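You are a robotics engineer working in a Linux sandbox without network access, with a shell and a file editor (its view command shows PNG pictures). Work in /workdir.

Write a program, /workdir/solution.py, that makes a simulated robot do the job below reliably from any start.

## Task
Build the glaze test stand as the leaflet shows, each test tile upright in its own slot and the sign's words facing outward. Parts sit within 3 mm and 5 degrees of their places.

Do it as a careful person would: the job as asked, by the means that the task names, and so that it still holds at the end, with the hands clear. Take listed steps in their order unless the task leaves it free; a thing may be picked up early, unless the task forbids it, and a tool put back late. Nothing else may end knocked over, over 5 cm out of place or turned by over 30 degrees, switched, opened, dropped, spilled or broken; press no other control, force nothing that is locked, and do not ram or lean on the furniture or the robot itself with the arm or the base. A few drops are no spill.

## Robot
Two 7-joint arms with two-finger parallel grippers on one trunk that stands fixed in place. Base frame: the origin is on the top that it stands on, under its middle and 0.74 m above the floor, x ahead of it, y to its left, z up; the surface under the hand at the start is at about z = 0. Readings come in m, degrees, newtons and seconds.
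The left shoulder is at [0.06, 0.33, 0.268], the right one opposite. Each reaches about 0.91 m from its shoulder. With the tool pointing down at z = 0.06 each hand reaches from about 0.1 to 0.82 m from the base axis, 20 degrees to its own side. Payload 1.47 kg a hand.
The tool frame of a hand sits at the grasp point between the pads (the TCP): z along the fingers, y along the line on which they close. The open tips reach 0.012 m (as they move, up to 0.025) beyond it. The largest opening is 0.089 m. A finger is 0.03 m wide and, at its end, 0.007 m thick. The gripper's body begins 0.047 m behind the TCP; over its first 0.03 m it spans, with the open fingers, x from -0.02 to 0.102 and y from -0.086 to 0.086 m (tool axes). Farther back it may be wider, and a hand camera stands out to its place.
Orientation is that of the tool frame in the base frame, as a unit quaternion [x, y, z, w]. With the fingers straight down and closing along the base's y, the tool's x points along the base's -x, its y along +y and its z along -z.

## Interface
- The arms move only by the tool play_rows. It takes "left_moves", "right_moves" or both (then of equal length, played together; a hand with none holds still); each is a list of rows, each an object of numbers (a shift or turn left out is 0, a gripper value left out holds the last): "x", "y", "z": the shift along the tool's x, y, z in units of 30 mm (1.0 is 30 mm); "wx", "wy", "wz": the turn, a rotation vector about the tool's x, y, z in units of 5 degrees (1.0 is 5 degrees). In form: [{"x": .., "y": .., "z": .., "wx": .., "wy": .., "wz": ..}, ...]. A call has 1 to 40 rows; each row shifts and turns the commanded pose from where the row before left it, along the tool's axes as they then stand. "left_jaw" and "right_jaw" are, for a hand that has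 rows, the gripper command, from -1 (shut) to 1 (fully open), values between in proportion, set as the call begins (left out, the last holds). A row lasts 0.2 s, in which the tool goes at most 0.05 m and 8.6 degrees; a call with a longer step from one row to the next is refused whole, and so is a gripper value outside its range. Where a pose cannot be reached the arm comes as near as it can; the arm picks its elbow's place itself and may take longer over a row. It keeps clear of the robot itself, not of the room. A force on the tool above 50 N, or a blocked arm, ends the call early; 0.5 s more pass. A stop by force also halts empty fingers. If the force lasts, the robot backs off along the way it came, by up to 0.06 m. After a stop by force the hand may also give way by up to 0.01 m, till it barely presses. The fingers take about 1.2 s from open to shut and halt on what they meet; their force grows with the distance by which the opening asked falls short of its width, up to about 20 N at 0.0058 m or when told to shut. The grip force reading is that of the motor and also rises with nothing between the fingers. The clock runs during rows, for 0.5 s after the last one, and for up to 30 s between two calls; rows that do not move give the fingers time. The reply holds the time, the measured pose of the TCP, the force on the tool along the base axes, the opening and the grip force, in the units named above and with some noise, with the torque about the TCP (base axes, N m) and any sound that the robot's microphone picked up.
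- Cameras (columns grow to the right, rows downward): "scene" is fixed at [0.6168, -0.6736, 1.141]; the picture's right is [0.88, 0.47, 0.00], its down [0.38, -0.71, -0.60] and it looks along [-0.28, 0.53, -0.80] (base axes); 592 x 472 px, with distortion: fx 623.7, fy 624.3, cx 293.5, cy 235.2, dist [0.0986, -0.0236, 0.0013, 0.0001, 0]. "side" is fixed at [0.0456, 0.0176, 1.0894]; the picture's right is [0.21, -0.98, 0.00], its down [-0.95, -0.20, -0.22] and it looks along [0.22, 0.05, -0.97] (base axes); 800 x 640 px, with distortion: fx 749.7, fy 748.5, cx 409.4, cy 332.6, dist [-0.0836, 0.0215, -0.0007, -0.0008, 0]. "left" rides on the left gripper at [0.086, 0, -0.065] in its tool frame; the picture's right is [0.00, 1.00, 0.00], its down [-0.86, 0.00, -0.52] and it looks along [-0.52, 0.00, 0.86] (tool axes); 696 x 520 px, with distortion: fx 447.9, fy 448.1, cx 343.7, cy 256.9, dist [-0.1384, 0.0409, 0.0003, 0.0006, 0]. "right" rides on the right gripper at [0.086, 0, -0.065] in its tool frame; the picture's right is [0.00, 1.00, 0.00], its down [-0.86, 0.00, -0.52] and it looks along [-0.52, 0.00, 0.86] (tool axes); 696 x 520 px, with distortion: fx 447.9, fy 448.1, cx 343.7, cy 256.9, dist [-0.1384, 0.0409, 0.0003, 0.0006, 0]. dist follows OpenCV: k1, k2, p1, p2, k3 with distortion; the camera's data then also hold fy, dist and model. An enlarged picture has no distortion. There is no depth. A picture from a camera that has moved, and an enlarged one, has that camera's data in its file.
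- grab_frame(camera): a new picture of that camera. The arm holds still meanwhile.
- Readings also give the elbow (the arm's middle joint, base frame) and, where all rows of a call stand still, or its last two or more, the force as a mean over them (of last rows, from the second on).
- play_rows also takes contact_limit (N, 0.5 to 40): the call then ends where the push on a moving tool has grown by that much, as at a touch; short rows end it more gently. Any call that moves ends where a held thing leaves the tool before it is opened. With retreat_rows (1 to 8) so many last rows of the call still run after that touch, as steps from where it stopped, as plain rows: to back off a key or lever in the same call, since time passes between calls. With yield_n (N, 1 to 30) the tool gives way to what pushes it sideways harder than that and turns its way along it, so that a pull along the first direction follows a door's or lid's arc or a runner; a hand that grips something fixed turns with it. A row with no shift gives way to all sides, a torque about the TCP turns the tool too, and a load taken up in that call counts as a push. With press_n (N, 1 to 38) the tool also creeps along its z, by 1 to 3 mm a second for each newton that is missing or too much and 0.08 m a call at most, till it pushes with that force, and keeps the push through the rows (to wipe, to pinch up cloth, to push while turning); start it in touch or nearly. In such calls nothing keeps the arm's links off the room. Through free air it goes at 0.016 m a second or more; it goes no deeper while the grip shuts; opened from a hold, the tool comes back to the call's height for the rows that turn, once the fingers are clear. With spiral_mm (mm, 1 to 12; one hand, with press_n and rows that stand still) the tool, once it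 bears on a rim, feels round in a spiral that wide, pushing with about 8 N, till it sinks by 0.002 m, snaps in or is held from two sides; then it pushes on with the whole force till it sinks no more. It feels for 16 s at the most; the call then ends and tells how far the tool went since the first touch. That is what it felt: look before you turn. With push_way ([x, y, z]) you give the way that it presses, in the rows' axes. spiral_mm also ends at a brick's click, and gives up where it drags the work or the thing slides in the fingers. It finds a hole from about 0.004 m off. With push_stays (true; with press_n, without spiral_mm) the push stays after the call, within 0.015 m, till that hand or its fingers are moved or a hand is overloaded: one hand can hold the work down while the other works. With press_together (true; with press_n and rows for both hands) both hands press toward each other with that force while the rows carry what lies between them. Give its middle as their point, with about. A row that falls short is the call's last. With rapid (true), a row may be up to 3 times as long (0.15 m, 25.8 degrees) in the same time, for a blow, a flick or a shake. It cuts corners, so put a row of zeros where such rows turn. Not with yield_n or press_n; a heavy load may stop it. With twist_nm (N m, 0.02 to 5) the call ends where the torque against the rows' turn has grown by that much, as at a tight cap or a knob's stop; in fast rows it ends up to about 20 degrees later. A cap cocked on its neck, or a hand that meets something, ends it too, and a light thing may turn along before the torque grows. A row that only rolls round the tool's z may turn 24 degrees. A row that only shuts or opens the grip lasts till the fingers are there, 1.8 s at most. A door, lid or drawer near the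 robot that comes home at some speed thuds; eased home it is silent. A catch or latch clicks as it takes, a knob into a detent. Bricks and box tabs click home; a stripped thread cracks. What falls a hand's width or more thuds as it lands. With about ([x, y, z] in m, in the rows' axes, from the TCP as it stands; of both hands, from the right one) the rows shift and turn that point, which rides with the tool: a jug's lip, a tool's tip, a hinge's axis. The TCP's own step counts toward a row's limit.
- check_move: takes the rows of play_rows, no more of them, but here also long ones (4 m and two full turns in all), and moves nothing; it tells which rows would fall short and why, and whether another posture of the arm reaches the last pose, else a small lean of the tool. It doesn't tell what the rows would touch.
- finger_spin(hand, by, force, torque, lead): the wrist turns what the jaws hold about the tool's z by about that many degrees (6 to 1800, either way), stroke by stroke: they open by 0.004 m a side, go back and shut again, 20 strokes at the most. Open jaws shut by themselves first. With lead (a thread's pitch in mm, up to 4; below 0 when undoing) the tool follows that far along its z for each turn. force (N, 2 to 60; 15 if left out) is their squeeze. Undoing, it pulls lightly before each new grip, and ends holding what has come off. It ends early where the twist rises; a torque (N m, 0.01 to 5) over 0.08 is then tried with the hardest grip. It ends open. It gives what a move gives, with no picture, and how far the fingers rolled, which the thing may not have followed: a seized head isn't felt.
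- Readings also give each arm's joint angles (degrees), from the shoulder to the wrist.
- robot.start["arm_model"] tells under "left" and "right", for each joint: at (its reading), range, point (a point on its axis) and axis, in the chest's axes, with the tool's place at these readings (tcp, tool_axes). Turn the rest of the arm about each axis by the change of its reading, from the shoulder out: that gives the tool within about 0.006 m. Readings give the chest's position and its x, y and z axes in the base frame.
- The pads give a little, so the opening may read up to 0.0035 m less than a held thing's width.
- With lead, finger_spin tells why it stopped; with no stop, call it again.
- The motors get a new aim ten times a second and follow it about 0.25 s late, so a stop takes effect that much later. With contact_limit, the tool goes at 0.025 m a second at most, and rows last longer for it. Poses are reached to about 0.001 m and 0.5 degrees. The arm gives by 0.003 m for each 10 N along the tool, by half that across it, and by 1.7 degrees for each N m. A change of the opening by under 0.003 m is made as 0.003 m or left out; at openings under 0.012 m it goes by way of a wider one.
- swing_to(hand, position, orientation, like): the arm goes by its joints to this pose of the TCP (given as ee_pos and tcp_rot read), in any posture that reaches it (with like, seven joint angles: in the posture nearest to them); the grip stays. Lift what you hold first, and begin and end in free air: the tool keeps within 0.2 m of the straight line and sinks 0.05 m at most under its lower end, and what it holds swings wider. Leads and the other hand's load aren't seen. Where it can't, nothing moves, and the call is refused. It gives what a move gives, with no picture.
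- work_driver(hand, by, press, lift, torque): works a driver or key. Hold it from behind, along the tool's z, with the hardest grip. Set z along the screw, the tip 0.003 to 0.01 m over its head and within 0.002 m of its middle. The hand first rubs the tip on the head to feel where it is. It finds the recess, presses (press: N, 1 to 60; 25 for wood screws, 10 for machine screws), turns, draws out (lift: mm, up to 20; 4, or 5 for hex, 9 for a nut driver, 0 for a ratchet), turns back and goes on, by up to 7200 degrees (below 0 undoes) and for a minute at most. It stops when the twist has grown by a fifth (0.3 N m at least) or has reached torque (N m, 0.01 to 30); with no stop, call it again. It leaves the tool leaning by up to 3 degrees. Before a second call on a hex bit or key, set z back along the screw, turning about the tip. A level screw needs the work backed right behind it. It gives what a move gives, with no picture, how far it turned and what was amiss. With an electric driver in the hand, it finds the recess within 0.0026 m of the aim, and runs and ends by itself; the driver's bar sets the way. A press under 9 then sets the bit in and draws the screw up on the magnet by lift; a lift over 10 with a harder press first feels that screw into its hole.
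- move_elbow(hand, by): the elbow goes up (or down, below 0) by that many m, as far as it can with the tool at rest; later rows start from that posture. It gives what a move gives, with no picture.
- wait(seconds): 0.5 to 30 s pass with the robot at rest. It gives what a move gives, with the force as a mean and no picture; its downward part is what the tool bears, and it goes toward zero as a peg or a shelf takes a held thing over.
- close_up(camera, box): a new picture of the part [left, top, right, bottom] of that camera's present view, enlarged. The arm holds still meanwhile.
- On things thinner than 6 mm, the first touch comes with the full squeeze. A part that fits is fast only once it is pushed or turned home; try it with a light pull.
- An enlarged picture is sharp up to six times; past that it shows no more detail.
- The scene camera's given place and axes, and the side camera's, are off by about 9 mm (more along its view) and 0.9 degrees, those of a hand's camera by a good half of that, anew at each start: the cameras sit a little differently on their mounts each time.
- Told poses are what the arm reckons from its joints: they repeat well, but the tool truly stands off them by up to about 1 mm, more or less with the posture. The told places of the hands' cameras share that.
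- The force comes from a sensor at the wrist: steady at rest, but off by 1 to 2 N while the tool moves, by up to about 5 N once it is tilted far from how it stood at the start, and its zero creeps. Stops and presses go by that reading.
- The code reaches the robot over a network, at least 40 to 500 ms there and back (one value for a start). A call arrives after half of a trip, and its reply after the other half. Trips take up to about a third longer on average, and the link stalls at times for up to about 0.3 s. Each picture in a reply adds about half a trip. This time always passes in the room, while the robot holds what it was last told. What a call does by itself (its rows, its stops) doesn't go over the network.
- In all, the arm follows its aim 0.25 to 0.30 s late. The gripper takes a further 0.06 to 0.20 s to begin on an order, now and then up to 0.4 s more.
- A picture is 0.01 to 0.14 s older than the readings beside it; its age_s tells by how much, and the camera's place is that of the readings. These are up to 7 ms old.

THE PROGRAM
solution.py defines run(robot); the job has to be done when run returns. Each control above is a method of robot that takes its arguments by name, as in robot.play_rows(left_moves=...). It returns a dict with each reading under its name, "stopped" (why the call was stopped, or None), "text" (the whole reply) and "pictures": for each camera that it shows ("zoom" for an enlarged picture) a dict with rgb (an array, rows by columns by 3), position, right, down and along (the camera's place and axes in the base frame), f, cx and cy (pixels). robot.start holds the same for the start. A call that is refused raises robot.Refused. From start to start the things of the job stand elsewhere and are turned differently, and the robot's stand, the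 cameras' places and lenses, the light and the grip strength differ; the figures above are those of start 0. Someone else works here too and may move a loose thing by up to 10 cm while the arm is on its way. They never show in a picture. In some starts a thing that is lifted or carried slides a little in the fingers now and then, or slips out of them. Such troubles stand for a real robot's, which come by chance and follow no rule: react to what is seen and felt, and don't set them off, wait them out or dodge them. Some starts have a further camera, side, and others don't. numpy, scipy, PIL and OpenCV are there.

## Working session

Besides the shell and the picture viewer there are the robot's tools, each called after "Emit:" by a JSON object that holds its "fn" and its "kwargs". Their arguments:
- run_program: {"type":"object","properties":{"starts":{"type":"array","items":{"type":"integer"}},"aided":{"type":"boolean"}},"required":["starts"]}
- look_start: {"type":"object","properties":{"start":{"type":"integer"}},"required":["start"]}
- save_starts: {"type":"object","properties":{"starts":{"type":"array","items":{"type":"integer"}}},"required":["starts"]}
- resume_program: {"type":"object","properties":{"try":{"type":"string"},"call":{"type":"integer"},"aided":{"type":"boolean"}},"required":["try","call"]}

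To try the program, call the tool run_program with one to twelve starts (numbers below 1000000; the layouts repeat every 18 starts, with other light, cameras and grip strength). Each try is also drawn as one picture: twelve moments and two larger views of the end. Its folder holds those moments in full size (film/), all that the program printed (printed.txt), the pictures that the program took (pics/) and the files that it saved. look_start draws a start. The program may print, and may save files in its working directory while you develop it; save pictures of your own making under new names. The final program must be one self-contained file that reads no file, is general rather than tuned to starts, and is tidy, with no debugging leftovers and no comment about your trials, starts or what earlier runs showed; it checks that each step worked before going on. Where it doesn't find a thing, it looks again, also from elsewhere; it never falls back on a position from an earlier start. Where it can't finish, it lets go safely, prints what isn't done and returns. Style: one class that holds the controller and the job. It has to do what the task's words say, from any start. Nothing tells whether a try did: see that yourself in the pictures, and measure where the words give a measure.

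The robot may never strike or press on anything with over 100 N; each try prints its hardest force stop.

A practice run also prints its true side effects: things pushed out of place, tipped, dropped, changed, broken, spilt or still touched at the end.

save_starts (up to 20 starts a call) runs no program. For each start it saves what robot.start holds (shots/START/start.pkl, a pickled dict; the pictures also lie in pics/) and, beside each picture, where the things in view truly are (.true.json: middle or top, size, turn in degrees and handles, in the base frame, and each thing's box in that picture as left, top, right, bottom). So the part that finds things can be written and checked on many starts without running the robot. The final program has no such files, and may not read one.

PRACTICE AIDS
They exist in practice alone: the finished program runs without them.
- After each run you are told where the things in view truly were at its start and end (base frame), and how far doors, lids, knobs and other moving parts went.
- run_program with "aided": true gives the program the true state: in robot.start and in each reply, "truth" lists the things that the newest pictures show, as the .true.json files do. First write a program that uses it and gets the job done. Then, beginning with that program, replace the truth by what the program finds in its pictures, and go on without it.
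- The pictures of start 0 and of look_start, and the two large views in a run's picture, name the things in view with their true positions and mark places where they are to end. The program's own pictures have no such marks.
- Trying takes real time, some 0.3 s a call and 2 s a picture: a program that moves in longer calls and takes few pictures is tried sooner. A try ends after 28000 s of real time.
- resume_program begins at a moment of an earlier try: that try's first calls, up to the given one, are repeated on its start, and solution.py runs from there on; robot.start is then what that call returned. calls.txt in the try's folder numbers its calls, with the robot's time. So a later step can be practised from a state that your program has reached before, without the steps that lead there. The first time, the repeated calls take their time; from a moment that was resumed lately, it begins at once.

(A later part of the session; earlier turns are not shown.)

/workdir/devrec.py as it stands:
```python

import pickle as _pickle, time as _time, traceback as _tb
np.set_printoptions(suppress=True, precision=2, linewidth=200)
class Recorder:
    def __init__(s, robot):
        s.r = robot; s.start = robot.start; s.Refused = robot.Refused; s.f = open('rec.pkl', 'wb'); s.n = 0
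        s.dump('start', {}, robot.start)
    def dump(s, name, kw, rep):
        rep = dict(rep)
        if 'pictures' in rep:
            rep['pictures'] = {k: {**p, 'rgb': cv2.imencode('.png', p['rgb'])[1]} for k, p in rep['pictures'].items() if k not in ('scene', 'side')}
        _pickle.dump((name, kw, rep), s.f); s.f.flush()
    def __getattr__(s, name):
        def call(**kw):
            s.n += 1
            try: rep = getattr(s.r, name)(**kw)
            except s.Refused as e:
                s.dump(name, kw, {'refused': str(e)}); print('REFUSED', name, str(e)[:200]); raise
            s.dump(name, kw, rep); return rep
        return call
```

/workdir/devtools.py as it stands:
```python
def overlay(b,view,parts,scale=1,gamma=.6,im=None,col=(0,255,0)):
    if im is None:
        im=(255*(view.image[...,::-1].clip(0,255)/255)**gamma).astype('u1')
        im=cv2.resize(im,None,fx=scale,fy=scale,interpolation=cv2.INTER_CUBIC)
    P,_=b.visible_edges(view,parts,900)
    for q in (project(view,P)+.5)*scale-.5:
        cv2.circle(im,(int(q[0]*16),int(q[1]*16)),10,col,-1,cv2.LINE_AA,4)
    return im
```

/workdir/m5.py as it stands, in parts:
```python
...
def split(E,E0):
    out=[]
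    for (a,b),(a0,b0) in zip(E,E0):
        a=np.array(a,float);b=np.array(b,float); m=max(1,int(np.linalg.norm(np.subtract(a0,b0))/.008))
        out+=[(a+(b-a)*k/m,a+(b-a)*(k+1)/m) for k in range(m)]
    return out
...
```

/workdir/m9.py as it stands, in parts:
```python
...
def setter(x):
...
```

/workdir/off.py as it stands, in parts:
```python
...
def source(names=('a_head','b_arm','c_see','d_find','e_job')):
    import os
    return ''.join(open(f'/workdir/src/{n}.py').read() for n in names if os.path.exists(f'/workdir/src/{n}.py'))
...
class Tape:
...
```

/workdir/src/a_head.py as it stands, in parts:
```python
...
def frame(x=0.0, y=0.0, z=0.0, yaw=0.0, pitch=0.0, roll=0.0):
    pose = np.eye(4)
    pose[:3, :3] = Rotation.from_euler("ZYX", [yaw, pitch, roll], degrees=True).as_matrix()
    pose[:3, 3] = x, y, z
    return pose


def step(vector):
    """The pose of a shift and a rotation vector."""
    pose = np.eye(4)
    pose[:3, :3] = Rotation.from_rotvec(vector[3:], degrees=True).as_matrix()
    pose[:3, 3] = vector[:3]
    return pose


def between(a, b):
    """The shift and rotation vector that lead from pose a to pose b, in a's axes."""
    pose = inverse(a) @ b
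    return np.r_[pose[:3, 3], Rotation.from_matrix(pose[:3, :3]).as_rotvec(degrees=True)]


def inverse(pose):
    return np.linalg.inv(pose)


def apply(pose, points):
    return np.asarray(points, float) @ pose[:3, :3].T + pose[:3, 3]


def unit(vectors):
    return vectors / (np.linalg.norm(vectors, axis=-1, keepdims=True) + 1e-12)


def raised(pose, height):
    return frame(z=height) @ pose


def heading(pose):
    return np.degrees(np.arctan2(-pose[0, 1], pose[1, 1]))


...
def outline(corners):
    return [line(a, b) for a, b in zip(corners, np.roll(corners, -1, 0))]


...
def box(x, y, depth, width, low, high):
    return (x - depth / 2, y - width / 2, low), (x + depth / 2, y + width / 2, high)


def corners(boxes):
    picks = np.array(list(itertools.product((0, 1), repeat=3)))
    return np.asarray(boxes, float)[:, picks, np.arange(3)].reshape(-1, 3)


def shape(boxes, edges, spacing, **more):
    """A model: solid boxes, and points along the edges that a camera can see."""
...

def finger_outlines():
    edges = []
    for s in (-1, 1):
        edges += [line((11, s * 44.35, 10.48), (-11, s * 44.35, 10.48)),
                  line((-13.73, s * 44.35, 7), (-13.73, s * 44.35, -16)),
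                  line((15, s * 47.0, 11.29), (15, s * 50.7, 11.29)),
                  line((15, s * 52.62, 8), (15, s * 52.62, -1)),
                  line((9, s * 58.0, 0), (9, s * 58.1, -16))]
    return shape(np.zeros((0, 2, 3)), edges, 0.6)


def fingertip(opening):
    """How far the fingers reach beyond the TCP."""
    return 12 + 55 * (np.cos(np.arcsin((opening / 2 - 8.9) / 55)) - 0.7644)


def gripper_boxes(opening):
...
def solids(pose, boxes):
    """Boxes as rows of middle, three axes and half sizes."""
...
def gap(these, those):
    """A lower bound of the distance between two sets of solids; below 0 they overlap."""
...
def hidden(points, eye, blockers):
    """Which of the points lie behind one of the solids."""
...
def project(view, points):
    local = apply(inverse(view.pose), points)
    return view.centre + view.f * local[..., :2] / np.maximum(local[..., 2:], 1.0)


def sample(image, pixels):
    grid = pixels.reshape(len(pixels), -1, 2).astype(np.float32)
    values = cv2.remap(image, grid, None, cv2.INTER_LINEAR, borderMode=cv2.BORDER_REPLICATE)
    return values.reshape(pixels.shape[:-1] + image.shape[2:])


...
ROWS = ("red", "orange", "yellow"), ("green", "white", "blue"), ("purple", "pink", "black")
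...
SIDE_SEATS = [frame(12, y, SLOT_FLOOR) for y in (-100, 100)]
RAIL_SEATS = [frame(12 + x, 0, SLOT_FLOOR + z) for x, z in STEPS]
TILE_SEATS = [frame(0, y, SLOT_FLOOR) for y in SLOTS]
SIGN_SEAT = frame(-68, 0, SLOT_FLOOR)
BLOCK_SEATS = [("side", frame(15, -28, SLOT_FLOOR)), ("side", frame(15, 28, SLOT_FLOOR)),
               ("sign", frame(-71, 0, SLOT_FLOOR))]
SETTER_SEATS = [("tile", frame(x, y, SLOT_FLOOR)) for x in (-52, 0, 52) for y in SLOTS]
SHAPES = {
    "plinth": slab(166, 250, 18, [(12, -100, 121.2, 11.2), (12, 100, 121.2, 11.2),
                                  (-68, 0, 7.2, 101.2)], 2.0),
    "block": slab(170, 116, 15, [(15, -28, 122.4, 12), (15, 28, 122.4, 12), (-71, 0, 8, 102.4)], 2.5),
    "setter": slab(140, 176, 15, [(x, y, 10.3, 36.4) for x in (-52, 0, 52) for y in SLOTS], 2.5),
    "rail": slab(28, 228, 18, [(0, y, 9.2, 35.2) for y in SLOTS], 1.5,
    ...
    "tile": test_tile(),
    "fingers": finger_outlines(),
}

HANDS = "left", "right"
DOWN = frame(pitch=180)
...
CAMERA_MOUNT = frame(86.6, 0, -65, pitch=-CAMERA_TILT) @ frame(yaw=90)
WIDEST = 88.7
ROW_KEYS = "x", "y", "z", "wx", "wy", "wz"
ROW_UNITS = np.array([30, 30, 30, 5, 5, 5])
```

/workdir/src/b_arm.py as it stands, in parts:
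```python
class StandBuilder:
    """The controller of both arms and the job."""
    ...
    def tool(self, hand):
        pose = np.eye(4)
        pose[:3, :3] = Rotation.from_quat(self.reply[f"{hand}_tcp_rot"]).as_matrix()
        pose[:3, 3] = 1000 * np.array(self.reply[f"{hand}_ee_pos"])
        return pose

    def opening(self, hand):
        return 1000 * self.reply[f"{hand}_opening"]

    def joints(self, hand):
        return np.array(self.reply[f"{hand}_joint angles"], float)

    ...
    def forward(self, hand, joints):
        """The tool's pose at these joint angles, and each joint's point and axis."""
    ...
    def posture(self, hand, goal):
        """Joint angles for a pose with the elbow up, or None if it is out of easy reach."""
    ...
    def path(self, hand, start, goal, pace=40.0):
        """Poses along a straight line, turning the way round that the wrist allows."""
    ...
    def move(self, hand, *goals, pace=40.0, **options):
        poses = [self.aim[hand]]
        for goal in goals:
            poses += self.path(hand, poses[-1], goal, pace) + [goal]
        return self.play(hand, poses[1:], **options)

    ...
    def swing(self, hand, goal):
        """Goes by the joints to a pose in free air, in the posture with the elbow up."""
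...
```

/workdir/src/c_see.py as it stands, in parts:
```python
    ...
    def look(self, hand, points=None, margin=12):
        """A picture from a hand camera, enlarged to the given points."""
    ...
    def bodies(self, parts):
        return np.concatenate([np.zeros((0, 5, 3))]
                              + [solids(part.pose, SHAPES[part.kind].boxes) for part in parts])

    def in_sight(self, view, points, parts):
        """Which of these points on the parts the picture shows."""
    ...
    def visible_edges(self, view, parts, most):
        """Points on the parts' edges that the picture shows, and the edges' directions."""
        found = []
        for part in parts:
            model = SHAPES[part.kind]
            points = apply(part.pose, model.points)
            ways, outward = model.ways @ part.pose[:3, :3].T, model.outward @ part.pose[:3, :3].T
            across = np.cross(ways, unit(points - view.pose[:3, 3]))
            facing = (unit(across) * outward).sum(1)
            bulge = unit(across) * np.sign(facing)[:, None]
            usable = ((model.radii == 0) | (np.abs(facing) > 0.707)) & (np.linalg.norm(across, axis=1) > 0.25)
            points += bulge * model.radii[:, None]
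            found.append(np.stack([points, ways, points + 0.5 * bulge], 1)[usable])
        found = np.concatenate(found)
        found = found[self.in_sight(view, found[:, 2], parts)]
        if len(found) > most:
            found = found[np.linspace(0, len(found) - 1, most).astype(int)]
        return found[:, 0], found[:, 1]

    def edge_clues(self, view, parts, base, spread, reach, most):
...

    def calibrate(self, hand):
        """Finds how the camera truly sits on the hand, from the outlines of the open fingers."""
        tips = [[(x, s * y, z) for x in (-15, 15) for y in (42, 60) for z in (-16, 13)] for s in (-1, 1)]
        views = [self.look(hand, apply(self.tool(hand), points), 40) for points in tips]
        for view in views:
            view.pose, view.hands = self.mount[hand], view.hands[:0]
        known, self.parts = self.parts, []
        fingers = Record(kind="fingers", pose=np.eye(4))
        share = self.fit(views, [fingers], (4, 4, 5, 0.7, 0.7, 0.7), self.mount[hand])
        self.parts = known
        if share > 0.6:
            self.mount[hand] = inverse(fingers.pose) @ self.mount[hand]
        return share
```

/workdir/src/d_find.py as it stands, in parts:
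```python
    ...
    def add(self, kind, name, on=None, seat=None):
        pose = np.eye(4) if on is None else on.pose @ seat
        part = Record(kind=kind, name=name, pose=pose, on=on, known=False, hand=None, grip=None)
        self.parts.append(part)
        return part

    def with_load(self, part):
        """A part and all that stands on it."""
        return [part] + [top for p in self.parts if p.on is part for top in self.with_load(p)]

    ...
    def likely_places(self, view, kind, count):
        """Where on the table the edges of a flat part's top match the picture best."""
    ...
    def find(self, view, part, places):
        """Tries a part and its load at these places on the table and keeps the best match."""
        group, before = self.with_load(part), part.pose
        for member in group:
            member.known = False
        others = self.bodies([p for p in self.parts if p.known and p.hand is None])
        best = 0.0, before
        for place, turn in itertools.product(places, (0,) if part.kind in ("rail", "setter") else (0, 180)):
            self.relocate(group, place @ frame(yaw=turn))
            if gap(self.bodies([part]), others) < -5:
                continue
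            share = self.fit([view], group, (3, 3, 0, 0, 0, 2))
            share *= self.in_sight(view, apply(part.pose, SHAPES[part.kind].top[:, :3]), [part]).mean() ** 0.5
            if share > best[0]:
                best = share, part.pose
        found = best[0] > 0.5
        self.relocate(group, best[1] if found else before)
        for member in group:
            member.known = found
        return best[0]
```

```bash
cd /workdir; python3 - <<'E'
import re
s=open('src/a_head.py').read()
s=s.replace('''def finger_outlines():''','''def leaflet():
    top = 135, 265
    sheet = outline([(0, -210, 0), (0, 210, 0), (top[0], 210, top[1]), (top[0], -210, top[1])])
    shares = np.linspace(0, 1, 13)
    return shape([((a * top[0], -210, a * top[1]), (195, 210, b * top[1]))
                  for a, b in zip(shares, shares[1:])], sheet, 12.0)


def finger_outlines():''')
s=s.replace('''    "fingers": finger''','''    "leaflet": leaflet(),
    "fingers": finger''')
s=s.replace('''HANDS = "left"''','''GLAZES = {"red": (-0.3, -1.5, -1.4), "orange": (0.0, -0.8, -1.5), "yellow": (-0.15, -0.25, -1.5),
          "green": (-1.2, -0.55, -1.0), "white": (-0.05, 0.0, 0.1), "blue": (-1.3, -0.9, -0.05),
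          "purple": (-0.6, -1.1, -0.15), "pink": (-0.05, -0.45, -0.15), "black": (-1.3, -1.2, -1.0)}

HANDS = "left"''')
open('src/a_head.py','w').write(s)
s=open('src/c_see.py').read()
s=s[:s.index('    def calibrate(')]+'''    def viewpoint(self, hand, point, distance, yaw, tilt):
        """The tool pose from which the camera looks at a point."""
        camera = frame(yaw=yaw, pitch=tilt) @ DOWN @ self.mount[hand]
        camera[:3, 3] = np.array(point) - distance * camera[:3, 2]
        return camera @ inverse(self.mount[hand])

    def fit_fingers(self, hand, views, mount, spread):
        views = [Record(**{**vars(view), "pose": mount, "hands": view.hands[:0]}) for view in views]
        fingers = Record(kind="fingers", pose=np.eye(4))
        parts, self.parts = self.parts, []
        share = self.fit(views, [fingers], spread, mount)
        self.parts = parts
        return share, inverse(fingers.pose) @ mount

    def calibrate(self, hand):
        """Finds how the camera sits on the hand from the outlines of the open fingers."""
        view = self.look(hand)
        fits = [self.fit_fingers(hand, [view], CAMERA_MOUNT @ frame(z=z), (4, 4, 4, 0.3, 0.3, 0.5))
                for z in (0, 7, -7, 14, -14, 21, -21)]
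        self.mount[hand] = max(fits, key=lambda fit: fit[0])[1]
        tips = [corners([box(0, y, 30, 16, -16, 13)]) for y in (-52, 52)]
        views = [self.look(hand, apply(self.tool(hand), points)) for points in tips]
        share, self.mount[hand] = self.fit_fingers(hand, views, self.mount[hand], (1, 1, 1, 0.5, 0.5, 0.5))
        return view if share > 0.65 else None

    def level_camera(self, hand):
        """Removes the tilt left in the camera's mount: it shifts the plinth opposite ways
        when seen from opposite sides."""
        plinth, seen = self.plinth, []
        for yaw in (180, 0):
            goal = self.viewpoint(hand, plinth.pose[:3, 3], 400, yaw, 25)
            if self.posture(hand, goal) is None or not self.travel(hand, goal):
                return
            view = self.look(hand, self.outline_of(plinth))
            if self.fit([view], [plinth], (4, 4, 0, 0, 0, 1)) < 0.6:
                return
            seen.append(plinth.pose)
        middle = seen[0] @ step(between(*seen) / 2)
        plinth.pose = middle
        if self.fit([view], [plinth], (0, 0, 0, 0.4, 0.4, 0), view.tool) > 0.6:
            self.mount[hand] = inverse(view.tool) @ middle @ inverse(plinth.pose) @ view.pose
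        plinth.pose = middle

    def outline_of(self, *parts):
        return np.concatenate([apply(part.pose, corners(SHAPES[part.kind].boxes)) for part in parts])

    def colour(self, view, part, points):
        """The logarithm of the middle colour at these points of a part, or None if hidden."""
        points = apply(part.pose, points)
        points = points[self.in_sight(view, points, [part])]
        if len(points) < 6:
            return None
        return np.log(np.median(sample(view.image, project(view, points)), axis=0).ravel() + 8)

'''
open('src/c_see.py','w').write(s)
s=open('src/d_find.py').read()
s=s.replace("        return best[0]\n","        return found\n")
s+='''    def find_leaflet(self, views):
        """The leaflet is an obstacle: a sheet that is brighter than all around its outline."""
        model = SHAPES["leaflet"]
        inward = 7 * np.cross(unit(np.array([-265.0, 0, 135])), model.ways)
        inward *= np.sign(((model.points.mean(0) - model.points) * inward).sum(1))[:, None]
        pairs = np.stack([model.points + inward, model.points - inward])[:, ::2]
        guesses = self.random.uniform((380, -450, -35), (700, 450, 35), (20000, 3))
        for spread in (1.0, 0.5, 0.25, 0.0):
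            turn = np.exp(1j * np.radians(guesses[:, 2, None, None]))
            flat = (pairs[..., 0] + 1j * pairs[..., 1]) * turn + (guesses[:, :2] @ (1, 1j))[:, None, None]
            points = np.stack([flat.real, flat.imag, np.broadcast_to(pairs[..., 2], flat.shape)], -1)
            scores = 0
            for view in views:
                light, pixels = view.image.min(2), project(view, points)
                inside = ((pixels > 0) & (pixels < light.shape[::-1])).all((1, 3))
                values = sample(light, pixels) / np.median(light)
                scores += (inside * np.clip(values[:, 0] - np.maximum(values[:, 1], 1), -0.3, 0.3)).sum(1)
            best = guesses[np.argsort(-scores)[:60]]
            guesses = best.repeat(60, 0) + spread * self.random.normal(0, (8, 15, 2), (3600, 3))
        self.leaflet.pose = frame(*best[0, :2], 0, best[0, 2])
        self.leaflet.known = scores.max() > 3

    def survey(self, wanted):
        """Looks over the table from one place after another until all these are found."""
        for hand, x, y in LOOKOUTS:
            missing = [part for part in wanted if not part.known]
            if not missing:
                break
            goal = self.viewpoint(hand, (x, y, 0), 520, 180, 15)
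            if self.posture(hand, goal) is not None and self.travel(hand, goal, WIDEST):
                view = self.look(hand)
                places = {kind: self.likely_places(view, kind, 12 if kind == "rail" else 4)
                          for kind in {part.kind for part in missing}}
                for part in missing:
                    self.find(view, part, places[part.kind])
        return all(part.known for part in wanted)

    def read_glazes(self):
        """Names the tiles by their colours against the setter's."""
        tiles = [part for part in self.parts if part.kind == "tile"]
        faces = [(x, y, z) for x in (-4, 4) for y in range(-12, 13, 4) for z in range(36, 53, 4)]
        board = [(x, y, 15) for x in (-64, -26, 26, 64) for y in range(-80, 81, 10)]
        colours = [[] for _ in tiles]
        for hand, turn in itertools.product(("right", "left"), (0, 180, 40, -40)):
            goal = self.viewpoint(hand, self.setter.pose[:3, 3], 330, heading(self.setter.pose) + turn, 0)
            if self.posture(hand, goal) is None or self.clearance(goal, WIDEST) < 20:
                continue
            if not self.travel(hand, goal, WIDEST):
                continue
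            view = self.look(hand, self.outline_of(self.setter, *tiles))
            if self.fit([view], self.with_load(self.setter), (4, 4, 0, 0, 0, 2)) < 0.45:
                self.setter.known = False
                self.survey([self.setter])
                continue
            ground = self.colour(view, self.setter, board)
            for tile, seen in zip(tiles, colours):
                colour = self.colour(view, tile, faces)
                if colour is not None and ground is not None:
                    seen.append(colour - ground)
            if all(colours):
                colours = np.array([np.mean(seen, 0) for seen in colours])
                misses = colours[:, None] - np.array(list(GLAZES.values()))
                costs = ((misses - 0.6 * misses.mean(2, keepdims=True)) ** 2).sum(2)
                for tile, colour, k in zip(tiles, colours, linear_sum_assignment(costs)[1]):
                    tile.name, tile.glaze = f"{list(GLAZES)[k]} tile", colour
                return True
        return False

'''
open('src/d_find.py','w').write(s)
s=open('src/a_head.py').read()
s=s.replace('''ROW_KEYS =''','''LOOKOUTS = (("right", 280, -200), ("left", 280, 330), ("left", 300, 50), ("right", 300, -420),
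            ("left", 380, 480), ("right", 400, -100), ("left", 200, 200), ("right", 200, -250))
RESTS = {"left": frame(350, 430, 400, 180) @ DOWN, "right": frame(350, -450, 400, 180) @ DOWN}
ROW_KEYS =''')
open('src/a_head.py','w').write(s)
E
cat > src/e_job.py <<'E'
    # Moving among the parts

    def held(self, hand):
        return next((part for part in self.parts if part.hand == hand), None)

    def obstacles(self, ignore=()):
        parts = [p for p in self.parts if p.known and p.hand is None and not any(p is q for q in ignore)]
        return np.concatenate([self.bodies(parts), self.fixtures])

    def clearance(self, tool, opening, load=None, obstacles=None):
        moving = solids(tool, gripper_boxes(opening))
        if load is not None:
            moving = np.concatenate([moving, solids(tool @ load.grip, SHAPES[load.kind].boxes)])
        return gap(moving, self.obstacles() if obstacles is None else obstacles)

    def travel(self, hand, goal, opening=None):
        """Goes up, across at the lowest clear height, and down to the goal."""
        other = HANDS[hand == "left"]
        if goal is not RESTS[hand] and np.abs(between(self.aim[other], RESTS[other])).max() > 5:
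            self.travel(other, RESTS[other])
        start, load, obstacles = self.aim[hand], self.held(hand), self.obstacles()
        width = max(self.opening(hand), opening or 0)
        for height in np.arange(min(start[2, 3], goal[2, 3]), 450, 15):
            a, b = (raised(pose, max(0, height - pose[2, 3])) for pose in (start, goal))
            if all(self.clearance(pose, width, load, obstacles) >= 18
                   for pose in [a] + self.path(hand, a, b, 20)):
                break
        if a[2, 3] > start[2, 3] + 1 and not self.move(hand, a):
            return False
        return self.move(hand, b, goal, opening=opening)

    # Picking and placing

    def grasps(self, part):
        """Ways to hold a part: the tool's pose in the part's frame, and the width between the pads."""
        width, tip, options = {
            "side": (10, 38, [(12, 0, 180), (12, 0, 0)]),
            "rail": (28, 3, [(0, y * s, 90 * s) for y in (0, -20, 20, -45, 45) for s in (1, -1)]),
            "tile": (34, 35, [(0, 0, 0), (0, 0, 180)]),
            "sign": (6, 24, [(0, -29, 90), (0, 29, -90), (0, 29, 90), (0, -29, -90)]),
        }[part.kind]
        return [(frame(x, y, tip + fingertip(width), yaw) @ DOWN, width) for x, y, yaw in options]

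    def plan(self, part, holder, seat):
        """The hand, grasp and way round with the most room at both ends."""
        obstacles, plans = self.obstacles([part]), []
        hands = ("right", "left") if part.kind == "tile" else ("left", "right")
        turns = (0, 180) if part.kind in ("rail", "tile") else (0,)
        liked = {"side": 180, "rail": 90, "tile": 0, "sign": 90}[part.kind]
        for hand, (rank, (grasp, width)), turn in itertools.product(hands, enumerate(self.grasps(part)), turns):
            pick, place = part.pose @ grasp, holder.pose @ seat @ frame(yaw=turn) @ grasp
            if any(self.posture(hand, raised(pose, up)) is None for pose in (pick, place) for up in (0, 110)):
                continue
            room = {slack: min(slack, *(self.clearance(raised(pick, up), width + 2 * slack, None, obstacles)
                                        for up in (0, 25, 50, 80))) for slack in (5, 3.5, 2.5)}
            slack = max(room, key=room.get)
            least = min(room[slack], 3, *(self.clearance(raised(place, up), width + 5, None, obstacles)
                                          for up in (0, 25, 50)))
            wrong_way = abs((heading(place) - heading(holder.pose) - liked + 180) % 360 - 180) > 90
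            plans.append(Record(hand=hand, grasp=grasp, width=width, slack=slack, room=least,
                                seat=seat @ frame(yaw=turn),
                                merit=least - 0.05 * rank - 1.0 * wrong_way - 0.7 * (hand != hands[0])))
        return max((p for p in plans if p.room > 0.5), key=lambda p: p.merit, default=None)

    def pick(self, part, plan):
        hand = plan.hand
        if not self.travel(hand, raised(part.pose @ plan.grasp, 100), WIDEST):
            return False
        root = part.on or part
        view = self.look(hand, self.outline_of(root, part))
        if self.fit([view], self.with_load(root), (3, 3, 0, 0, 0, 1.5)) < 0.45:
            root.known = False
            return False
        if self.fit([view], [part], (1, 1, 0, 0, 0, 1)) < 0.4:
            return False
        goal = part.pose @ plan.grasp
        self.move(hand, raised(goal, 75), raised(goal, 75), raised(goal, 75), opening=plan.width + 2 * plan.slack)
        if not self.move(hand, goal, pace=5, contact_limit=5):
            self.move(hand, raised(self.aim[hand], 80), pace=15)
            return False
        self.set_jaw(hand, 0)
        if abs(self.opening(hand) + 1.2 - plan.width) > 3:
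            self.set_jaw(hand, plan.width + 2 * plan.slack)
            self.move(hand, raised(self.aim[hand], 80), pace=15)
            return False
        miss = between(goal, self.tool(hand))
        part.hand, part.on = hand, None
        part.grip = inverse(plan.grasp @ step(miss * (1, 0, 1, 0, 1, 0)))
        return self.move(hand, raised(self.aim[hand], 25), pace=5)

    def measure(self, part, holder, seat, wide):
        """Looks at the held part and at its place in one picture."""
        hand = part.hand
        near = {"side": box(0, 0, 130, 70, 0, 86), "rail": box(0, 0, 120, 230, -30, 18),
                "tile": box(0, 0, 36, 100, 0, 30), "sign": box(0, 0, 50, 110, 0, 36)}[part.kind]
        part.pose = self.tool(hand) @ part.grip
        view = self.look(hand, np.r_[apply(holder.pose @ seat, corners([near])), self.outline_of(part)])
        slide = 3.0 if wide else 1.0
        held = self.fit([view], [part], (slide, 0.3, slide, 0.2, slide, 0.3 if part.kind == "tile" else 0.1), view.tool)
        part.grip = inverse(view.tool) @ part.pose
        found = self.fit([view], self.with_load(holder) if part.kind == "rail" else [holder],
                         (1.5, 1.5, 0.7, 0.2, 0.2, 0.5))
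        return view, held, found

    def place(self, part, holder, plan):
        hand, seat = plan.hand, plan.seat
        depth = 15 if part.kind == "rail" else 12
        allowed = 0.9 if part.kind == "rail" else 0.42
        foot = corners(SHAPES[part.kind].boxes)
        foot = foot[foot[:, 2] == 0]

        def above(height):
            return raised(holder.pose @ seat, height) @ inverse(part.grip)

        if not self.travel(hand, above(depth + 25)):
            return False
        self.measure(part, holder, seat, True)
        self.move(hand, above(depth + 2.5), pace=6)
        for attempt in range(12):
            view, held, found = self.measure(part, holder, seat, False)
            offset = apply(inverse(holder.pose @ seat) @ part.pose, foot) - foot
            worst = np.abs(offset[:, :2]).max()
            self.note("align", part, holder, seat, view, held, found, worst)
            if worst < allowed + 0.04 * attempt:
                down = offset[:, 2].min() + 1.5
                self.move(hand, raised(self.aim[hand], -down), pace=1.0, contact_limit=3)
                left = (inverse(holder.pose @ seat) @ self.tool(hand) @ part.grip)[2, 3]
                self.note("push", left, self.reply["stopped"], self.reply[f"{hand}_force"])
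                if left < 2:
                    break
                view, held, found = self.measure(part, holder, seat, False)
                self.note("stuck", part, holder, seat, view, held, found, worst)
                self.move(hand, above(depth + 2.5), pace=3)
            else:
                self.move(hand, above(depth + 6) @ frame(*self.random.uniform(-2, 2, 2)), above(depth + 2.5), pace=3)
        else:
            return False
        self.set_jaw(hand, plan.width + 7)
        part.hand, part.on, part.pose = None, holder, holder.pose @ seat
        self.move(hand, raised(self.aim[hand], 65), pace=10)
        return True

    def note(self, *args):
        pass

    # The job

    def prepare(self):
        for hand in HANDS:
            self.move(hand, raised(self.aim[hand], 400 - self.aim[hand][2, 3]), opening=WIDEST)
        views = []
        for hand, y in (("right", -230), ("left", 230)):
            for x, tilt in ((540, 45), (480, 40), (600, 50)):
                goal = self.viewpoint(hand, (x, y, 0), 520, 180, tilt)
                view = self.swing(hand, goal) and self.move(hand, goal) and self.calibrate(hand)
                if view:
                    view.pose = view.tool @ self.mount[hand]
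                    views.append(view)
                    break
            else:
                raise RuntimeError(f"the {hand} camera could not be calibrated")
            self.swing(hand, RESTS[hand])
        self.leaflet = self.add("leaflet", "leaflet")
        self.find_leaflet(views)
        self.note("leaflet", views)
        self.plinth = self.add("plinth", "plinth")
        self.block = self.add("block", "parts block")
        self.setter = self.add("setter", "tile setter")
        for holder, seats in ((self.block, BLOCK_SEATS), (self.setter, SETTER_SEATS)):
            for kind, seat in seats:
                self.add(kind, kind, holder, seat)
        rails = [self.add("rail", "rail") for _ in RAIL_SEATS]
        if not self.survey([self.plinth, self.block, self.setter, *rails]):
            raise RuntimeError("not all parts were found")
        self.level_camera("left")
        self.level_camera("right")
        if not self.read_glazes():
            raise RuntimeError("the tiles' colours could not be read")

    def transfer(self, part, holder, seat):
        for _ in range(3):
            root = part.on or part
            if not root.known:
                self.survey([root])
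            plan = self.plan(part, holder, seat)
            self.note("plan", part, plan)
            if plan is not None and self.pick(part, plan):
                if self.place(part, holder, plan):
                    return
                break
        raise RuntimeError(f"the {part.name} is not in its place")

    def build(self):
        self.prepare()
        sides, rails = ([part for part in self.parts if part.kind == kind] for kind in ("side", "rail"))
        named = {part.name: part for part in self.parts}
        for side, seat in zip(sides, SIDE_SEATS):
            self.transfer(side, self.plinth, seat)
        for rail, seat in zip(rails, RAIL_SEATS):
            self.transfer(rail, self.plinth, seat)
        for rail, row in list(zip(rails, ROWS))[::-1]:
            turn = 0 if (inverse(self.plinth.pose) @ rail.pose)[0, 0] > 0 else 180
            for glaze, seat in zip(row, TILE_SEATS):
                self.transfer(named[f"{glaze} tile"], rail, frame(yaw=turn) @ seat)
        self.transfer(named["sign"], self.plinth, SIGN_SEAT)
        self.travel("left", RESTS["left"])


def run(robot):
    try:
        StandBuilder(robot).build()
    except RuntimeError as trouble:
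        print("Not done:", trouble)
E
cat > devrun.py <<'E'

class Dev(StandBuilder):
    def __init__(s, robot):
        s.lf = open('log.txt', 'w'); s.k = 0
        super().__init__(robot)
    def log(s, *a):
        print(f'[{s.robot.n} {s.reply["time_s"]:.0f}s]', *a, file=s.lf, flush=True)
    def save(s, tag, im):
        cv2.imwrite(f'o{s.robot.n:03d}_{tag}.jpg', im)
    def fit(s, views, parts, spread, base=None):
        before = parts[0].pose
        r = super().fit(views, parts, spread, base)
        if not getattr(s, 'quiet', 0) and parts[0].kind != 'fingers':
            s.log('   fit', parts[0].kind, len(parts), '%.2f' % r, between(before, parts[0].pose))
            v = views[0]; v.over = overlay(s, v, parts, im=getattr(v, 'over', None), col=[(0, 255, 0), (255, 0, 255), (255, 255, 0)][getattr(v, 'nfit', 0) % 3]); v.nfit = getattr(v, 'nfit', 0) + 1
            s.save('fit', v.over)
        return r
    def find(s, view, part, places):
        s.quiet = 1; r = super().find(view, part, places); s.quiet = 0
        s.log('find', part.name, r, part.pose[:3, 3], '%.1f' % heading(part.pose)); return r
    def level_camera(s, hand):
        m = s.mount[hand]; super().level_camera(hand)
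        s.log('mount', hand, between(CAMERA_MOUNT, m), between(CAMERA_MOUNT, s.mount[hand]), s.plinth.pose[:3, 3])
    def read_glazes(s):
        r = super().read_glazes()
        for p in s.parts:
            if p.kind == 'tile': s.log('glaze', p.name, getattr(p, 'glaze', None), p.pose[:2, 3])
        return r
    def play(s, hand, poses, opening=None, **o):
        r = super().play(hand, poses, opening, **o)
        if not r: s.log('  STOP', hand, s.reply['stopped'], between(poses[-1], s.tool(hand)), s.reply[hand + '_force'], [l for l in s.reply['text'].split('\n') if 'reach' in l])
        return r
    def set_jaw(s, hand, opening):
        super().set_jaw(hand, opening); s.log('  jaw', opening, '%.1f' % s.opening(hand), s.reply[hand + '_force'], s.joints(hand))
    def note(s, what, *a):
        if what in ('align', 'stuck'):
            part, holder, seat, view, held, found, worst = a
            s.log(' ', what, part.name, between(holder.pose @ seat, part.pose), 'worst %.2f' % worst, 'aim-told', between(view.tool, s.aim[part.hand]))
        elif what == 'plan':
            p = a[1]; s.log('PLAN', a[0].name, p and (p.hand, p.grasp[:3, 3], round(heading(a[0].pose @ p.grasp)), p.slack, round(p.room, 1), round(p.merit, 2)))
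        elif what == 'leaflet':
            s.log('leaflet', s.leaflet.known, apply(s.leaflet.pose, (96.5, 0, 0)), heading(s.leaflet.pose))
        else: s.log(' ', what, *a)

def run(robot):
    b = Dev(Recorder(robot))
    try: b.build(); print('finished')
    except RuntimeError as e: print('Not done:', e)
E
cat > mk.sh <<'E'
#!/bin/bash
cd /workdir
cat src/a_head.py src/b_arm.py src/c_see.py src/d_find.py src/e_job.py > final.py
cat final.py devtools.py devrec.py devrun.py $1 > solution.py
python3 -m py_compile solution.py
E
chmod +x mk.sh; ./mk.sh; python3 - <<'E'
from off import *
exec(source())
t=Tape('runs/008_start21'); b=StandBuilder(t)
for h,y in(('right',-230),('left',230)):
    for x,tilt in ((540, 45), (480, 40), (600, 50)):
        g=b.viewpoint(h,(x,y,0),520,180,tilt); q=b.posture(h,g); print(g[:3,3],q, q is not None and b.forward(h,q)[1][3])
    print(b.posture(h,RESTS[h]))
for h,x,y in LOOKOUTS: print(h,x,y,b.posture(h,b.viewpoint(h,(x,y,0),520,180,15)))
for h in HANDS:
  for y in(-130,120):
    for yaw in(180,0): print(h,y,yaw,b.posture(h,b.viewpoint(h,(320,y,0),400,yaw,25)))
E
```

```text
[ 400.07 -230.    397.64] [ 24.71 -55.85   0.   150.04 -24.18  46.19  35.28] [-133.72 -419.03  476.06]
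[ 375.26 -230.    408.32] [ 27.89 -57.14   0.   145.76 -21.1   56.67  34.03] [-132.58 -431.79  471.2 ]
[ 425.95 -230.    383.93] [ 20.87 -53.01   0.   154.03 -28.91  34.37  38.28] [-129.38 -402.13  486.35]
[-22.46 -29.6    0.   116.16  -0.    93.45 -22.47]
[400.07 230.   397.64] [ 24.72 -55.85   0.   150.04 -24.18  46.19  35.29] [-133.73  419.1   476.02]
[375.26 230.   408.32] [ 27.9  -57.14   0.   145.76 -21.1   56.66  34.04] [-132.58  431.87  471.17]
[425.95 230.   383.93] [ 20.89 -53.01   0.   154.04 -28.92  34.37  38.29] [-129.4   402.2   486.31]
[-19.01 -30.92   0.   117.08   0.    93.84 -19.02]
right 280 -200 [ 28.77 -38.49   0.   123.8   -7.24  81.55  29.01]
left 280 330 [  0.01 -44.82   0.   127.63   0.    82.19  -0.  ]
left 300 50 [ 47.4  -17.78   0.   107.95 -11.16  79.74  48.41]
right 300 -420 [-19.29 -38.17   0.   123.84   4.97  80.18 -19.53]
left 380 480 [-23.86 -20.03   0.   110.72   6.21  75.63 -24.69]
right 400 -100 [ 32.66  -9.39   0.   100.54  -8.27  76.28  33.73]
left 200 200 [ 40.17 -50.71   0.   129.4   -9.61  89.74  39.23]
right 200 -250 [ 27.53 -55.92   0.   131.7   -6.88  90.85  26.61]
left -130 180 [ 70.5    1.38   0.   107.78 -26.19  64.49  80.61]
left -130 0 [  50.62   24.52    0.     72.81   19.3    98.65 -129.17]
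left 120 180 [ 51.94 -44.53   0.   147.94 -22.07  62.37  59.82]
left 120 0 [  29.13   -8.93    0.    113.58   11.97   97.36 -151.67]
right -130 180 [ 50.59 -46.45   0.   149.05 -21.6   62.64  58.12]
right -130 0 [  27.95   -9.83    0.    114.44   11.52   97.64 -152.78]
right 120 180 [ 70.07  -0.44   0.   109.89 -26.22  64.04  80.35]
right 120 0 [  50.03   22.57    0.     75.65   19.06   98.   -130.03]
```

```bash
cd /workdir; python3 - <<'E'
s=open('src/e_job.py').read()
s=s.replace('''        views = []
        for hand, y in''','''        for hand in HANDS:
            self.swing(hand, RESTS[hand])
        views = []
        for hand, y in''')
open('src/e_job.py','w').write(s)
E
./mk.sh
```

```text
(no output)
```

Emit:
{"fn": "run_program", "kwargs": {"starts": [0]}}

```text
start 0: the program ran to its end; ended at 238 s after 120 calls; force stops 0; side effects: none; picture: runs/009_start0/film.png
truly, at the start (base frame, m): stepped side middle [0.338, 0.257, 0.057], turned -98.0 degrees; stepped side middle [0.33, 0.201, 0.057], turned -98.0 degrees; title sign middle [0.249, 0.241, 0.024], turned -98.0 degrees; slotted rail middle [0.277, 0.343, 0.009], turned -6.0 degrees; red test tile middle [0.385, -0.23, 0.034], turned -65.0 degrees; orange test tile middle [0.408, -0.155, 0.034], turned -65.0 degrees; yellow test tile middle [0.338, -0.252, 0.034], turned -65.0 degrees; slotted rail middle [0.33, 0.4, 0.009], turned 0.0 degrees; green test tile middle [0.363, -0.305, 0.034], turned -65.0 degrees; white test tile middle [0.457, -0.26, 0.034], turned -65.0 degrees; blue test tile middle [0.361, -0.177, 0.034], turned -65.0 degrees; slotted rail middle [0.217, 0.502, 0.009], turned -28.0 degrees; purple test tile middle [0.433, -0.208, 0.034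], turned -65.0 degrees; pink test tile middle [0.41, -0.282, 0.034], turned -65.0 degrees; black test tile middle [0.314, -0.199, 0.034], turned -65.0 degrees; parts block middle [0.319, 0.231, 0.008], turned -98.0 degrees
truly, at the end (base frame, m): stepped side middle [0.332, 0.12, 0.058], turned -90.0 degrees; stepped side middle [0.331, -0.08, 0.058], turned -90.0 degrees; title sign middle [0.249, 0.241, 0.024], turned -98.0 degrees; slotted rail middle [0.291, 0.02, 0.042], turned -90.0 degrees; red test tile middle [0.385, -0.23, 0.034], turned -65.0 degrees; orange test tile middle [0.408, -0.155, 0.034], turned -65.0 degrees; yellow test tile middle [0.338, -0.252, 0.034], turned -65.0 degrees; slotted rail middle [0.331, 0.02, 0.072], turned -90.0 degrees; green test tile middle [0.363, -0.305, 0.034], turned -65.0 degrees; white test tile middle [0.457, -0.26, 0.034], turned -65.0 degrees; blue test tile middle [0.361, -0.177, 0.034], turned -65.0 degrees; slotted rail middle [0.217, 0.502, 0.009], turned -28.0 degrees; purple test tile middle [0.433, -0.208, 0.034], turned -65.0 degrees; pink test tile middle [0.41, -0.282, 0.034], turned -65.0 degrees; black test tile middle [0.314, -0.199, 0.034], turned -65.0 degrees; slate plinth middle [0.32, 0.02, 0.009], turned -90.0 degrees
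Not done: the rail is not in its place
```

```bash
cd /workdir; cut -c1-170 runs/009_start0/log.txt; ls runs/009_start0 | tr '\n' ' '
```

```text
[16 21s] leaflet True [619.14  45.18   0.  ] 3.201028407180407
[18 25s] find plinth True [319.16  20.67   0.  ] -0.1
[18 25s] find parts block True [319.17 232.16   0.  ] -8.1
[18 25s] find tile setter True [ 384.43 -229.54   -0.  ] 25.3
[18 25s] find rail False [-0.  0.  0.] -0.0
[18 25s] find rail False [-0.  0.  0.] -0.0
[18 25s] find rail False [-0.  0.  0.] -0.0
[21 42s] find rail True [279.75 342.68   0.  ] 83.5
[21 42s] find rail True [333.11 399.85   0.  ] 89.8
[21 42s] find rail True [220.68 501.89   0.  ] 62.0
[23 48s]    fit plinth 1 0.83 [ 2.06 -1.41  0.    0.    0.   -0.02]
[25 54s]    fit plinth 1 0.80 [-4.17  0.6   0.    0.    0.    0.08]
[25 54s]    fit plinth 1 0.80 [-2.12  0.28  0.12  0.05  0.41 -0.03]
[25 54s] mount left [-2.16 -0.53 -8.76  0.41  0.19 -0.03] [-2.08 -1.31 -8.46 -0.01  0.13 -0.06] [319.14  19.56   0.  ]
[28 65s]    fit plinth 1 0.80 [-0.24  0.46  0.    0.    0.    0.04]
[30 71s]    fit plinth 1 0.79 [ 0.52 -0.63  0.    0.    0.    0.03]
[30 71s]    fit plinth 1 0.79 [ 0.27 -0.29 -0.   -0.06 -0.05  0.03]
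[30 71s] mount right [-1.78  3.41  1.    0.05 -0.27 -0.52] [-1.85  3.5   0.97  0.1  -0.21 -0.49] [319.16  19.71   0.  ]
[32 77s]    fit setter 10 0.70 [ 0.36 -0.74  0.    0.    0.   -0.31]
[32 77s] glaze black tile [-0.94 -0.94 -0.95] [ 313.44 -199.45]
[32 77s] glaze yellow tile [-0.27 -0.43 -1.02] [ 337.95 -252.02]
[32 77s] glaze green tile [-0.95 -0.7  -1.  ] [ 362.45 -304.59]
[32 77s] glaze blue tile [-0.8  -0.75 -0.49] [ 360.57 -177.48]
[32 77s] glaze red tile [-0.42 -0.85 -0.89] [ 385.08 -230.05]
[32 77s] glaze pink tile [-0.28 -0.63 -0.51] [ 409.58 -282.62]
[32 77s] glaze orange tile [-0.22 -0.71 -1.14] [ 407.7  -155.51]
[32 77s] glaze purple tile [-0.83 -1.08 -0.66] [ 432.21 -208.08]
[32 77s] glaze white tile [-0.27 -0.28 -0.31] [ 456.71 -260.65]
[32 77s] PLAN side ('left', array([12.  ,  0.  , 62.82]), 172, 5, 3, np.float64(3.0))
[35 84s]    fit block 4 0.78 [ 0.37 -1.33  0.    0.    0.    0.06]
[35 84s]    fit side 1 0.77 [-0.13 -0.05  0.    0.    0.    0.05]
[38 92s]   jaw 0 9.9 [0.0, -0.2, 0.1] [-16.4 -16.5  45.  159.5  21.3  34.7   1.6]
[42 97s]    fit side 1 0.75 [0.27 0.26 0.87 0.17 0.38 0.04]
[42 97s]    fit plinth 1 0.86 [ 0.56  0.39  0.17 -0.12 -0.17  0.06]
[44 99s]    fit side 1 0.83 [ 0.11 -0.06  0.22 -0.01  0.01  0.09]
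[44 99s]    fit plinth 1 0.86 [ 0.25 -0.31  0.25 -0.05 -0.1   0.04]
[44 99s]   align side [ 0.05 -0.91 16.28 -0.15  0.23  0.33] worst 1.26 aim-told [-0.33 -0.86  1.89  0.2   0.13  0.28]
[46 102s]    fit side 1 0.83 [-0.04 -0.04  0.04 -0.01  0.03  0.04]
[46 102s]    fit plinth 1 0.84 [ 0.05  0.11 -0.01 -0.04 -0.03  0.04]
[46 102s]   align side [ 0.21 -1.   16.04 -0.12  0.29  0.34] worst 1.36 aim-told [-0.53 -0.56  1.53  0.15  0.23  0.34]
[48 104s]    fit side 1 0.83 [-0.03 -0.05  0.01 -0.03  0.03  0.02]
[48 104s]    fit plinth 1 0.84 [-0.05  0.05  0.16 -0.    0.01 -0.01]
[48 104s]   align side [ 0.45 -0.97 16.78 -0.13  0.31  0.37] worst 1.35 aim-told [-0.64 -0.64  2.38  0.1   0.29  0.34]
[50 106s]    fit side 1 0.84 [ 0.01 -0.02 -0.05 -0.01 -0.02  0.01]
[50 106s]    fit plinth 1 0.84 [ 0.06 -0.03  0.05 -0.01 -0.01  0.01]
[50 106s]   align side [ 0.38 -0.97 16.67 -0.14  0.29  0.37] worst 1.36 aim-told [-0.69 -0.72  2.22  0.13  0.31  0.37]
[51 108s]   STOP left None [ 1.16  1.11 -2.56 -0.13 -0.27 -0.48] [0.2, -0.4, -0.2] []
[52 108s]    fit side 1 0.83 [ 0.03 -0.01 -0.12 -0.01 -0.06  0.01]
[52 108s]    fit plinth 1 0.84 [-0.2   0.14  0.11  0.08 -0.01 -0.05]
[52 108s]   align side [ 0.53 -1.1  17.36 -0.26  0.24  0.4 ] worst 1.52 aim-told [ 0.71  0.42  0.33  0.05  0.02 -0.14]
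[54 110s]    fit side 1 0.83 [-0.01 -0.04  0.06 -0.02 -0.01  0.01]
[54 110s]    fit plinth 1 0.85 [ 0.3  -0.11 -0.22 -0.07  0.02  0.  ]
[54 110s]   align side [-0.19 -0.15 14.12  0.04 -0.22 -0.09] worst 0.25 aim-told [ 0.14 -0.16 -0.51  0.01 -0.18 -0.1 ]
[55 114s]   STOP left stopped in row 15 (left hand): the force on the tool changed by as much as was asked; the commanded pose now lies on the row's line, as far along as
[55 114s]   push 1.8202625302184288 stopped in row 15 (left hand): the force on the tool changed by as much as was asked; the commanded pose now lies on the row's line, a
[56 115s]   jaw 17 17.3 [-0.2, -0.4, 0.1] [  5.8  28.9  52.3 120.2 -32.5  45.6  78. ]
[57 118s] PLAN side ('left', array([12.  ,  0.  , 62.82]), 172, 5, 3, np.float64(3.0))
[59 120s]    fit block 3 0.78 [-0.37 -0.69  0.    0.    0.    0.11]
[59 120s]    fit side 1 0.81 [-0.05  0.11  0.    0.    0.    0.  ]
[62 128s]   jaw 0 9.9 [0.0, -0.7, 0.4] [-19.1 -17.4  37.1 161.9  19.4  33.8  -7.7]
[66 133s]    fit side 1 0.79 [ 0.98 -0.02  1.21 -0.11  0.27  0.11]
[66 133s]    fit plinth 1 0.85 [-0.26 -0.47  0.33  0.04  0.12 -0.05]
[68 135s]    fit side 1 0.83 [-0.05 -0.13 -0.08 -0.05  0.15  0.05]
[68 135s]    fit plinth 1 0.82 [-0.08  0.12 -0.14  0.04  0.   -0.02]
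[68 135s]   align side [-0.11  0.72 14.43 -0.36  0.21 -0.12] worst 0.85 aim-told [ 0.09  1.25 -0.08  0.28  0.05 -0.19]
[70 137s]    fit side 1 0.82 [ 0.01 -0.01  0.03  0.01  0.01  0.02]
[70 137s]    fit plinth 1 0.82 [ 0.07  0.03 -0.36  0.02  0.    0.02]
[70 137s]   align side [ 0.07  0.52 14.38 -0.38  0.21 -0.09] worst 0.62 aim-told [-0.27  0.98 -0.52  0.38  0.2  -0.1 ]
[72 140s]    fit side 1 0.82 [ 0.18  0.    0.1   0.03 -0.19  0.03]
[72 140s]    fit plinth 1 0.80 [-0.05 -0.1   0.35  0.01  0.01 -0.05]
[72 140s]   align side [-0.28  0.5  14.72 -0.34  0.01 -0.04] worst 0.54 aim-told [ 0.24  0.78  0.44  0.36  0.21 -0.11]
[74 142s]    fit side 1 0.80 [-0.04 -0.07 -0.03 -0.03 -0.01  0.02]
[74 142s]    fit plinth 1 0.82 [ 0.15  0.09 -0.12 -0.02  0.    0.04]
[74 142s]   align side [-0.19 -0.11 15.04 -0.35 -0.01 -0.03] worst 0.19 aim-told [ 0.11  0.45  0.41  0.34  0.01 -0.01]
[75 146s]   STOP left stopped in row 15 (left hand): the force on the tool changed by as much as was asked; the commanded pose now lies on the row's line, as far along as
[75 146s]   push 1.9040712865008658 stopped in row 15 (left hand): the force on the tool changed by as much as was asked; the commanded pose now lies on the row's line, a
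[76 147s]   jaw 17 17.3 [-0.2, -0.4, 0.1] [-20.2  -8.6  58.3 152.3  14.   32.8  25.3]
[77 150s] PLAN rail ('left', array([  0.  , -45.  ,  27.72]), 173, 5, 3, np.float64(2.7))
[80 153s]    fit rail 1 0.94 [-0.07  2.78  0.    0.    0.    0.06]
[80 153s]    fit rail 1 0.94 [-0.  0.  0.  0.  0. -0.]
[82 159s]   STOP left stopped in row 14 (left hand): the force on the tool changed by as much as was asked; the commanded pose now lies on the row's line, as far along as
[83 161s] PLAN rail ('left', array([  0.  , -45.  ,  27.72]), 174, 5, 3, np.float64(2.7))
[85 163s]    fit rail 1 0.31 [2.54 1.32 0.   0.   0.   0.92]
[88 169s] find rail False [275.96 345.6    0.  ] 84.5
[91 176s] find rail True [327.56 350.04   0.  ] 84.4
[91 176s] PLAN rail ('left', array([ 0.  ,  0.  , 27.72]), 174, 3.5, 3, np.float64(3.0))
[93 182s]    fit rail 1 0.95 [-0.    0.02  0.    0.    0.    0.04]
[93 182s]    fit rail 1 0.95 [ 0.   -0.01  0.    0.    0.    0.  ]
[96 190s]   jaw 0 27.9 [0.0, -0.4, 0.0] [-24.3 -11.2  23.6 169.2  13.2  21.6 -19.1]
[100 196s]    fit rail 1 0.90 [ 0.1  -0.88  0.04  0.19 -0.11  0.04]
[100 196s]    fit plinth 3 0.92 [-0.22 -0.47 -0.72  0.11 -0.01  0.  ]
[102 198s]    fit rail 1 0.92 [ 0.01 -0.02  0.05  0.03 -0.08  0.02]
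[102 198s]    fit plinth 3 0.91 [ 0.04  0.08  0.18 -0.03 -0.1  -0.07]
[102 198s]   align rail [-0.51  0.31 18.54 -0.27 -0.26 -0.11] worst 0.73 aim-told [ 0.62 -0.76  1.13 -0.28 -0.32 -0.2 ]
[103 203s]   STOP left stopped in row 20 (left hand): the force on the tool changed by as much as was asked; the commanded pose now lies on the row's line, as far along a
[103 203s]   push 1.362184442120295 stopped in row 20 (left hand): the force on the tool changed by as much as was asked; the commanded pose now lies on the row's line, a
[104 205s]   jaw 35 35.4 [0.0, -0.2, 0.3] [  8.2   3.6  44.6 146.   -4.1  31.2 -34. ]
[105 207s] PLAN rail ('left', array([ 0.  ,  0.  , 27.72]), 180, 5, 3, np.float64(3.0))
[108 212s]    fit rail 1 0.96 [0.55 2.75 0.   0.   0.   0.1 ]
[108 212s]    fit rail 1 0.96 [-0.  0.  0.  0.  0. -0.]
[111 220s]   jaw 0 27.9 [0.2, -0.4, 0.2] [-30.3  -8.6  17.8 167.3   7.9  21.3 -20.4]
[115 227s]    fit rail 1 0.84 [ 0.11 -0.67  0.14  0.01 -0.09  0.12]
[115 227s]    fit plinth 4 0.87 [-0.13  0.2   0.46 -0.   -0.84 -0.04]
[117 229s]    fit rail 1 0.91 [ 0.04  0.12 -0.03  0.15 -0.11  0.01]
[117 229s]    fit plinth 4 0.88 [-0.21  0.64 -0.19 -0.04 -0.02  0.04]
[117 229s]   align rail [ 0.17 -0.34 17.66 -0.21  0.01 -0.28] worst 0.73 aim-told [ 0.44 -0.39  0.01  0.1  -0.41 -0.25]
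[118 234s]   STOP left stopped in row 20 (left hand): the force on the tool changed by as much as was asked; the commanded pose now lies on the row's line, as far along a
[118 234s]   push 0.7582985797328732 stopped in row 20 (left hand): the force on the tool changed by as much as was asked; the commanded pose now lies on the row's line, 
[119 236s]   jaw 35 35.4 [0.2, -0.5, 0.1] [  7.4   2.8  41.5 140.1  -4.2  37.5 -38.1]
[120 238s] PLAN rail None
[120 238s] PLAN rail None
[120 238s] PLAN rail None
calls.txt film film.png log.txt o023_fit.jpg o025_fit.jpg o028_fit.jpg o030_fit.jpg o032_fit.jpg o035_fit.jpg o042_fit.jpg o044_fit.jpg o046_fit.jpg o048_fit.jpg o050_fit.jpg o052_fit.jpg o054_fit.jpg o059_fit.jpg o066_fit.jpg o068_fit.jpg o070_fit.jpg o072_fit.jpg o074_fit.jpg o080_fit.jpg o085_fit.jpg o093_fit.jpg o100_fit.jpg o102_fit.jpg o108_fit.jpg o115_fit.jpg o117_fit.jpg pics printed.txt rec.pkl solution.py 
```

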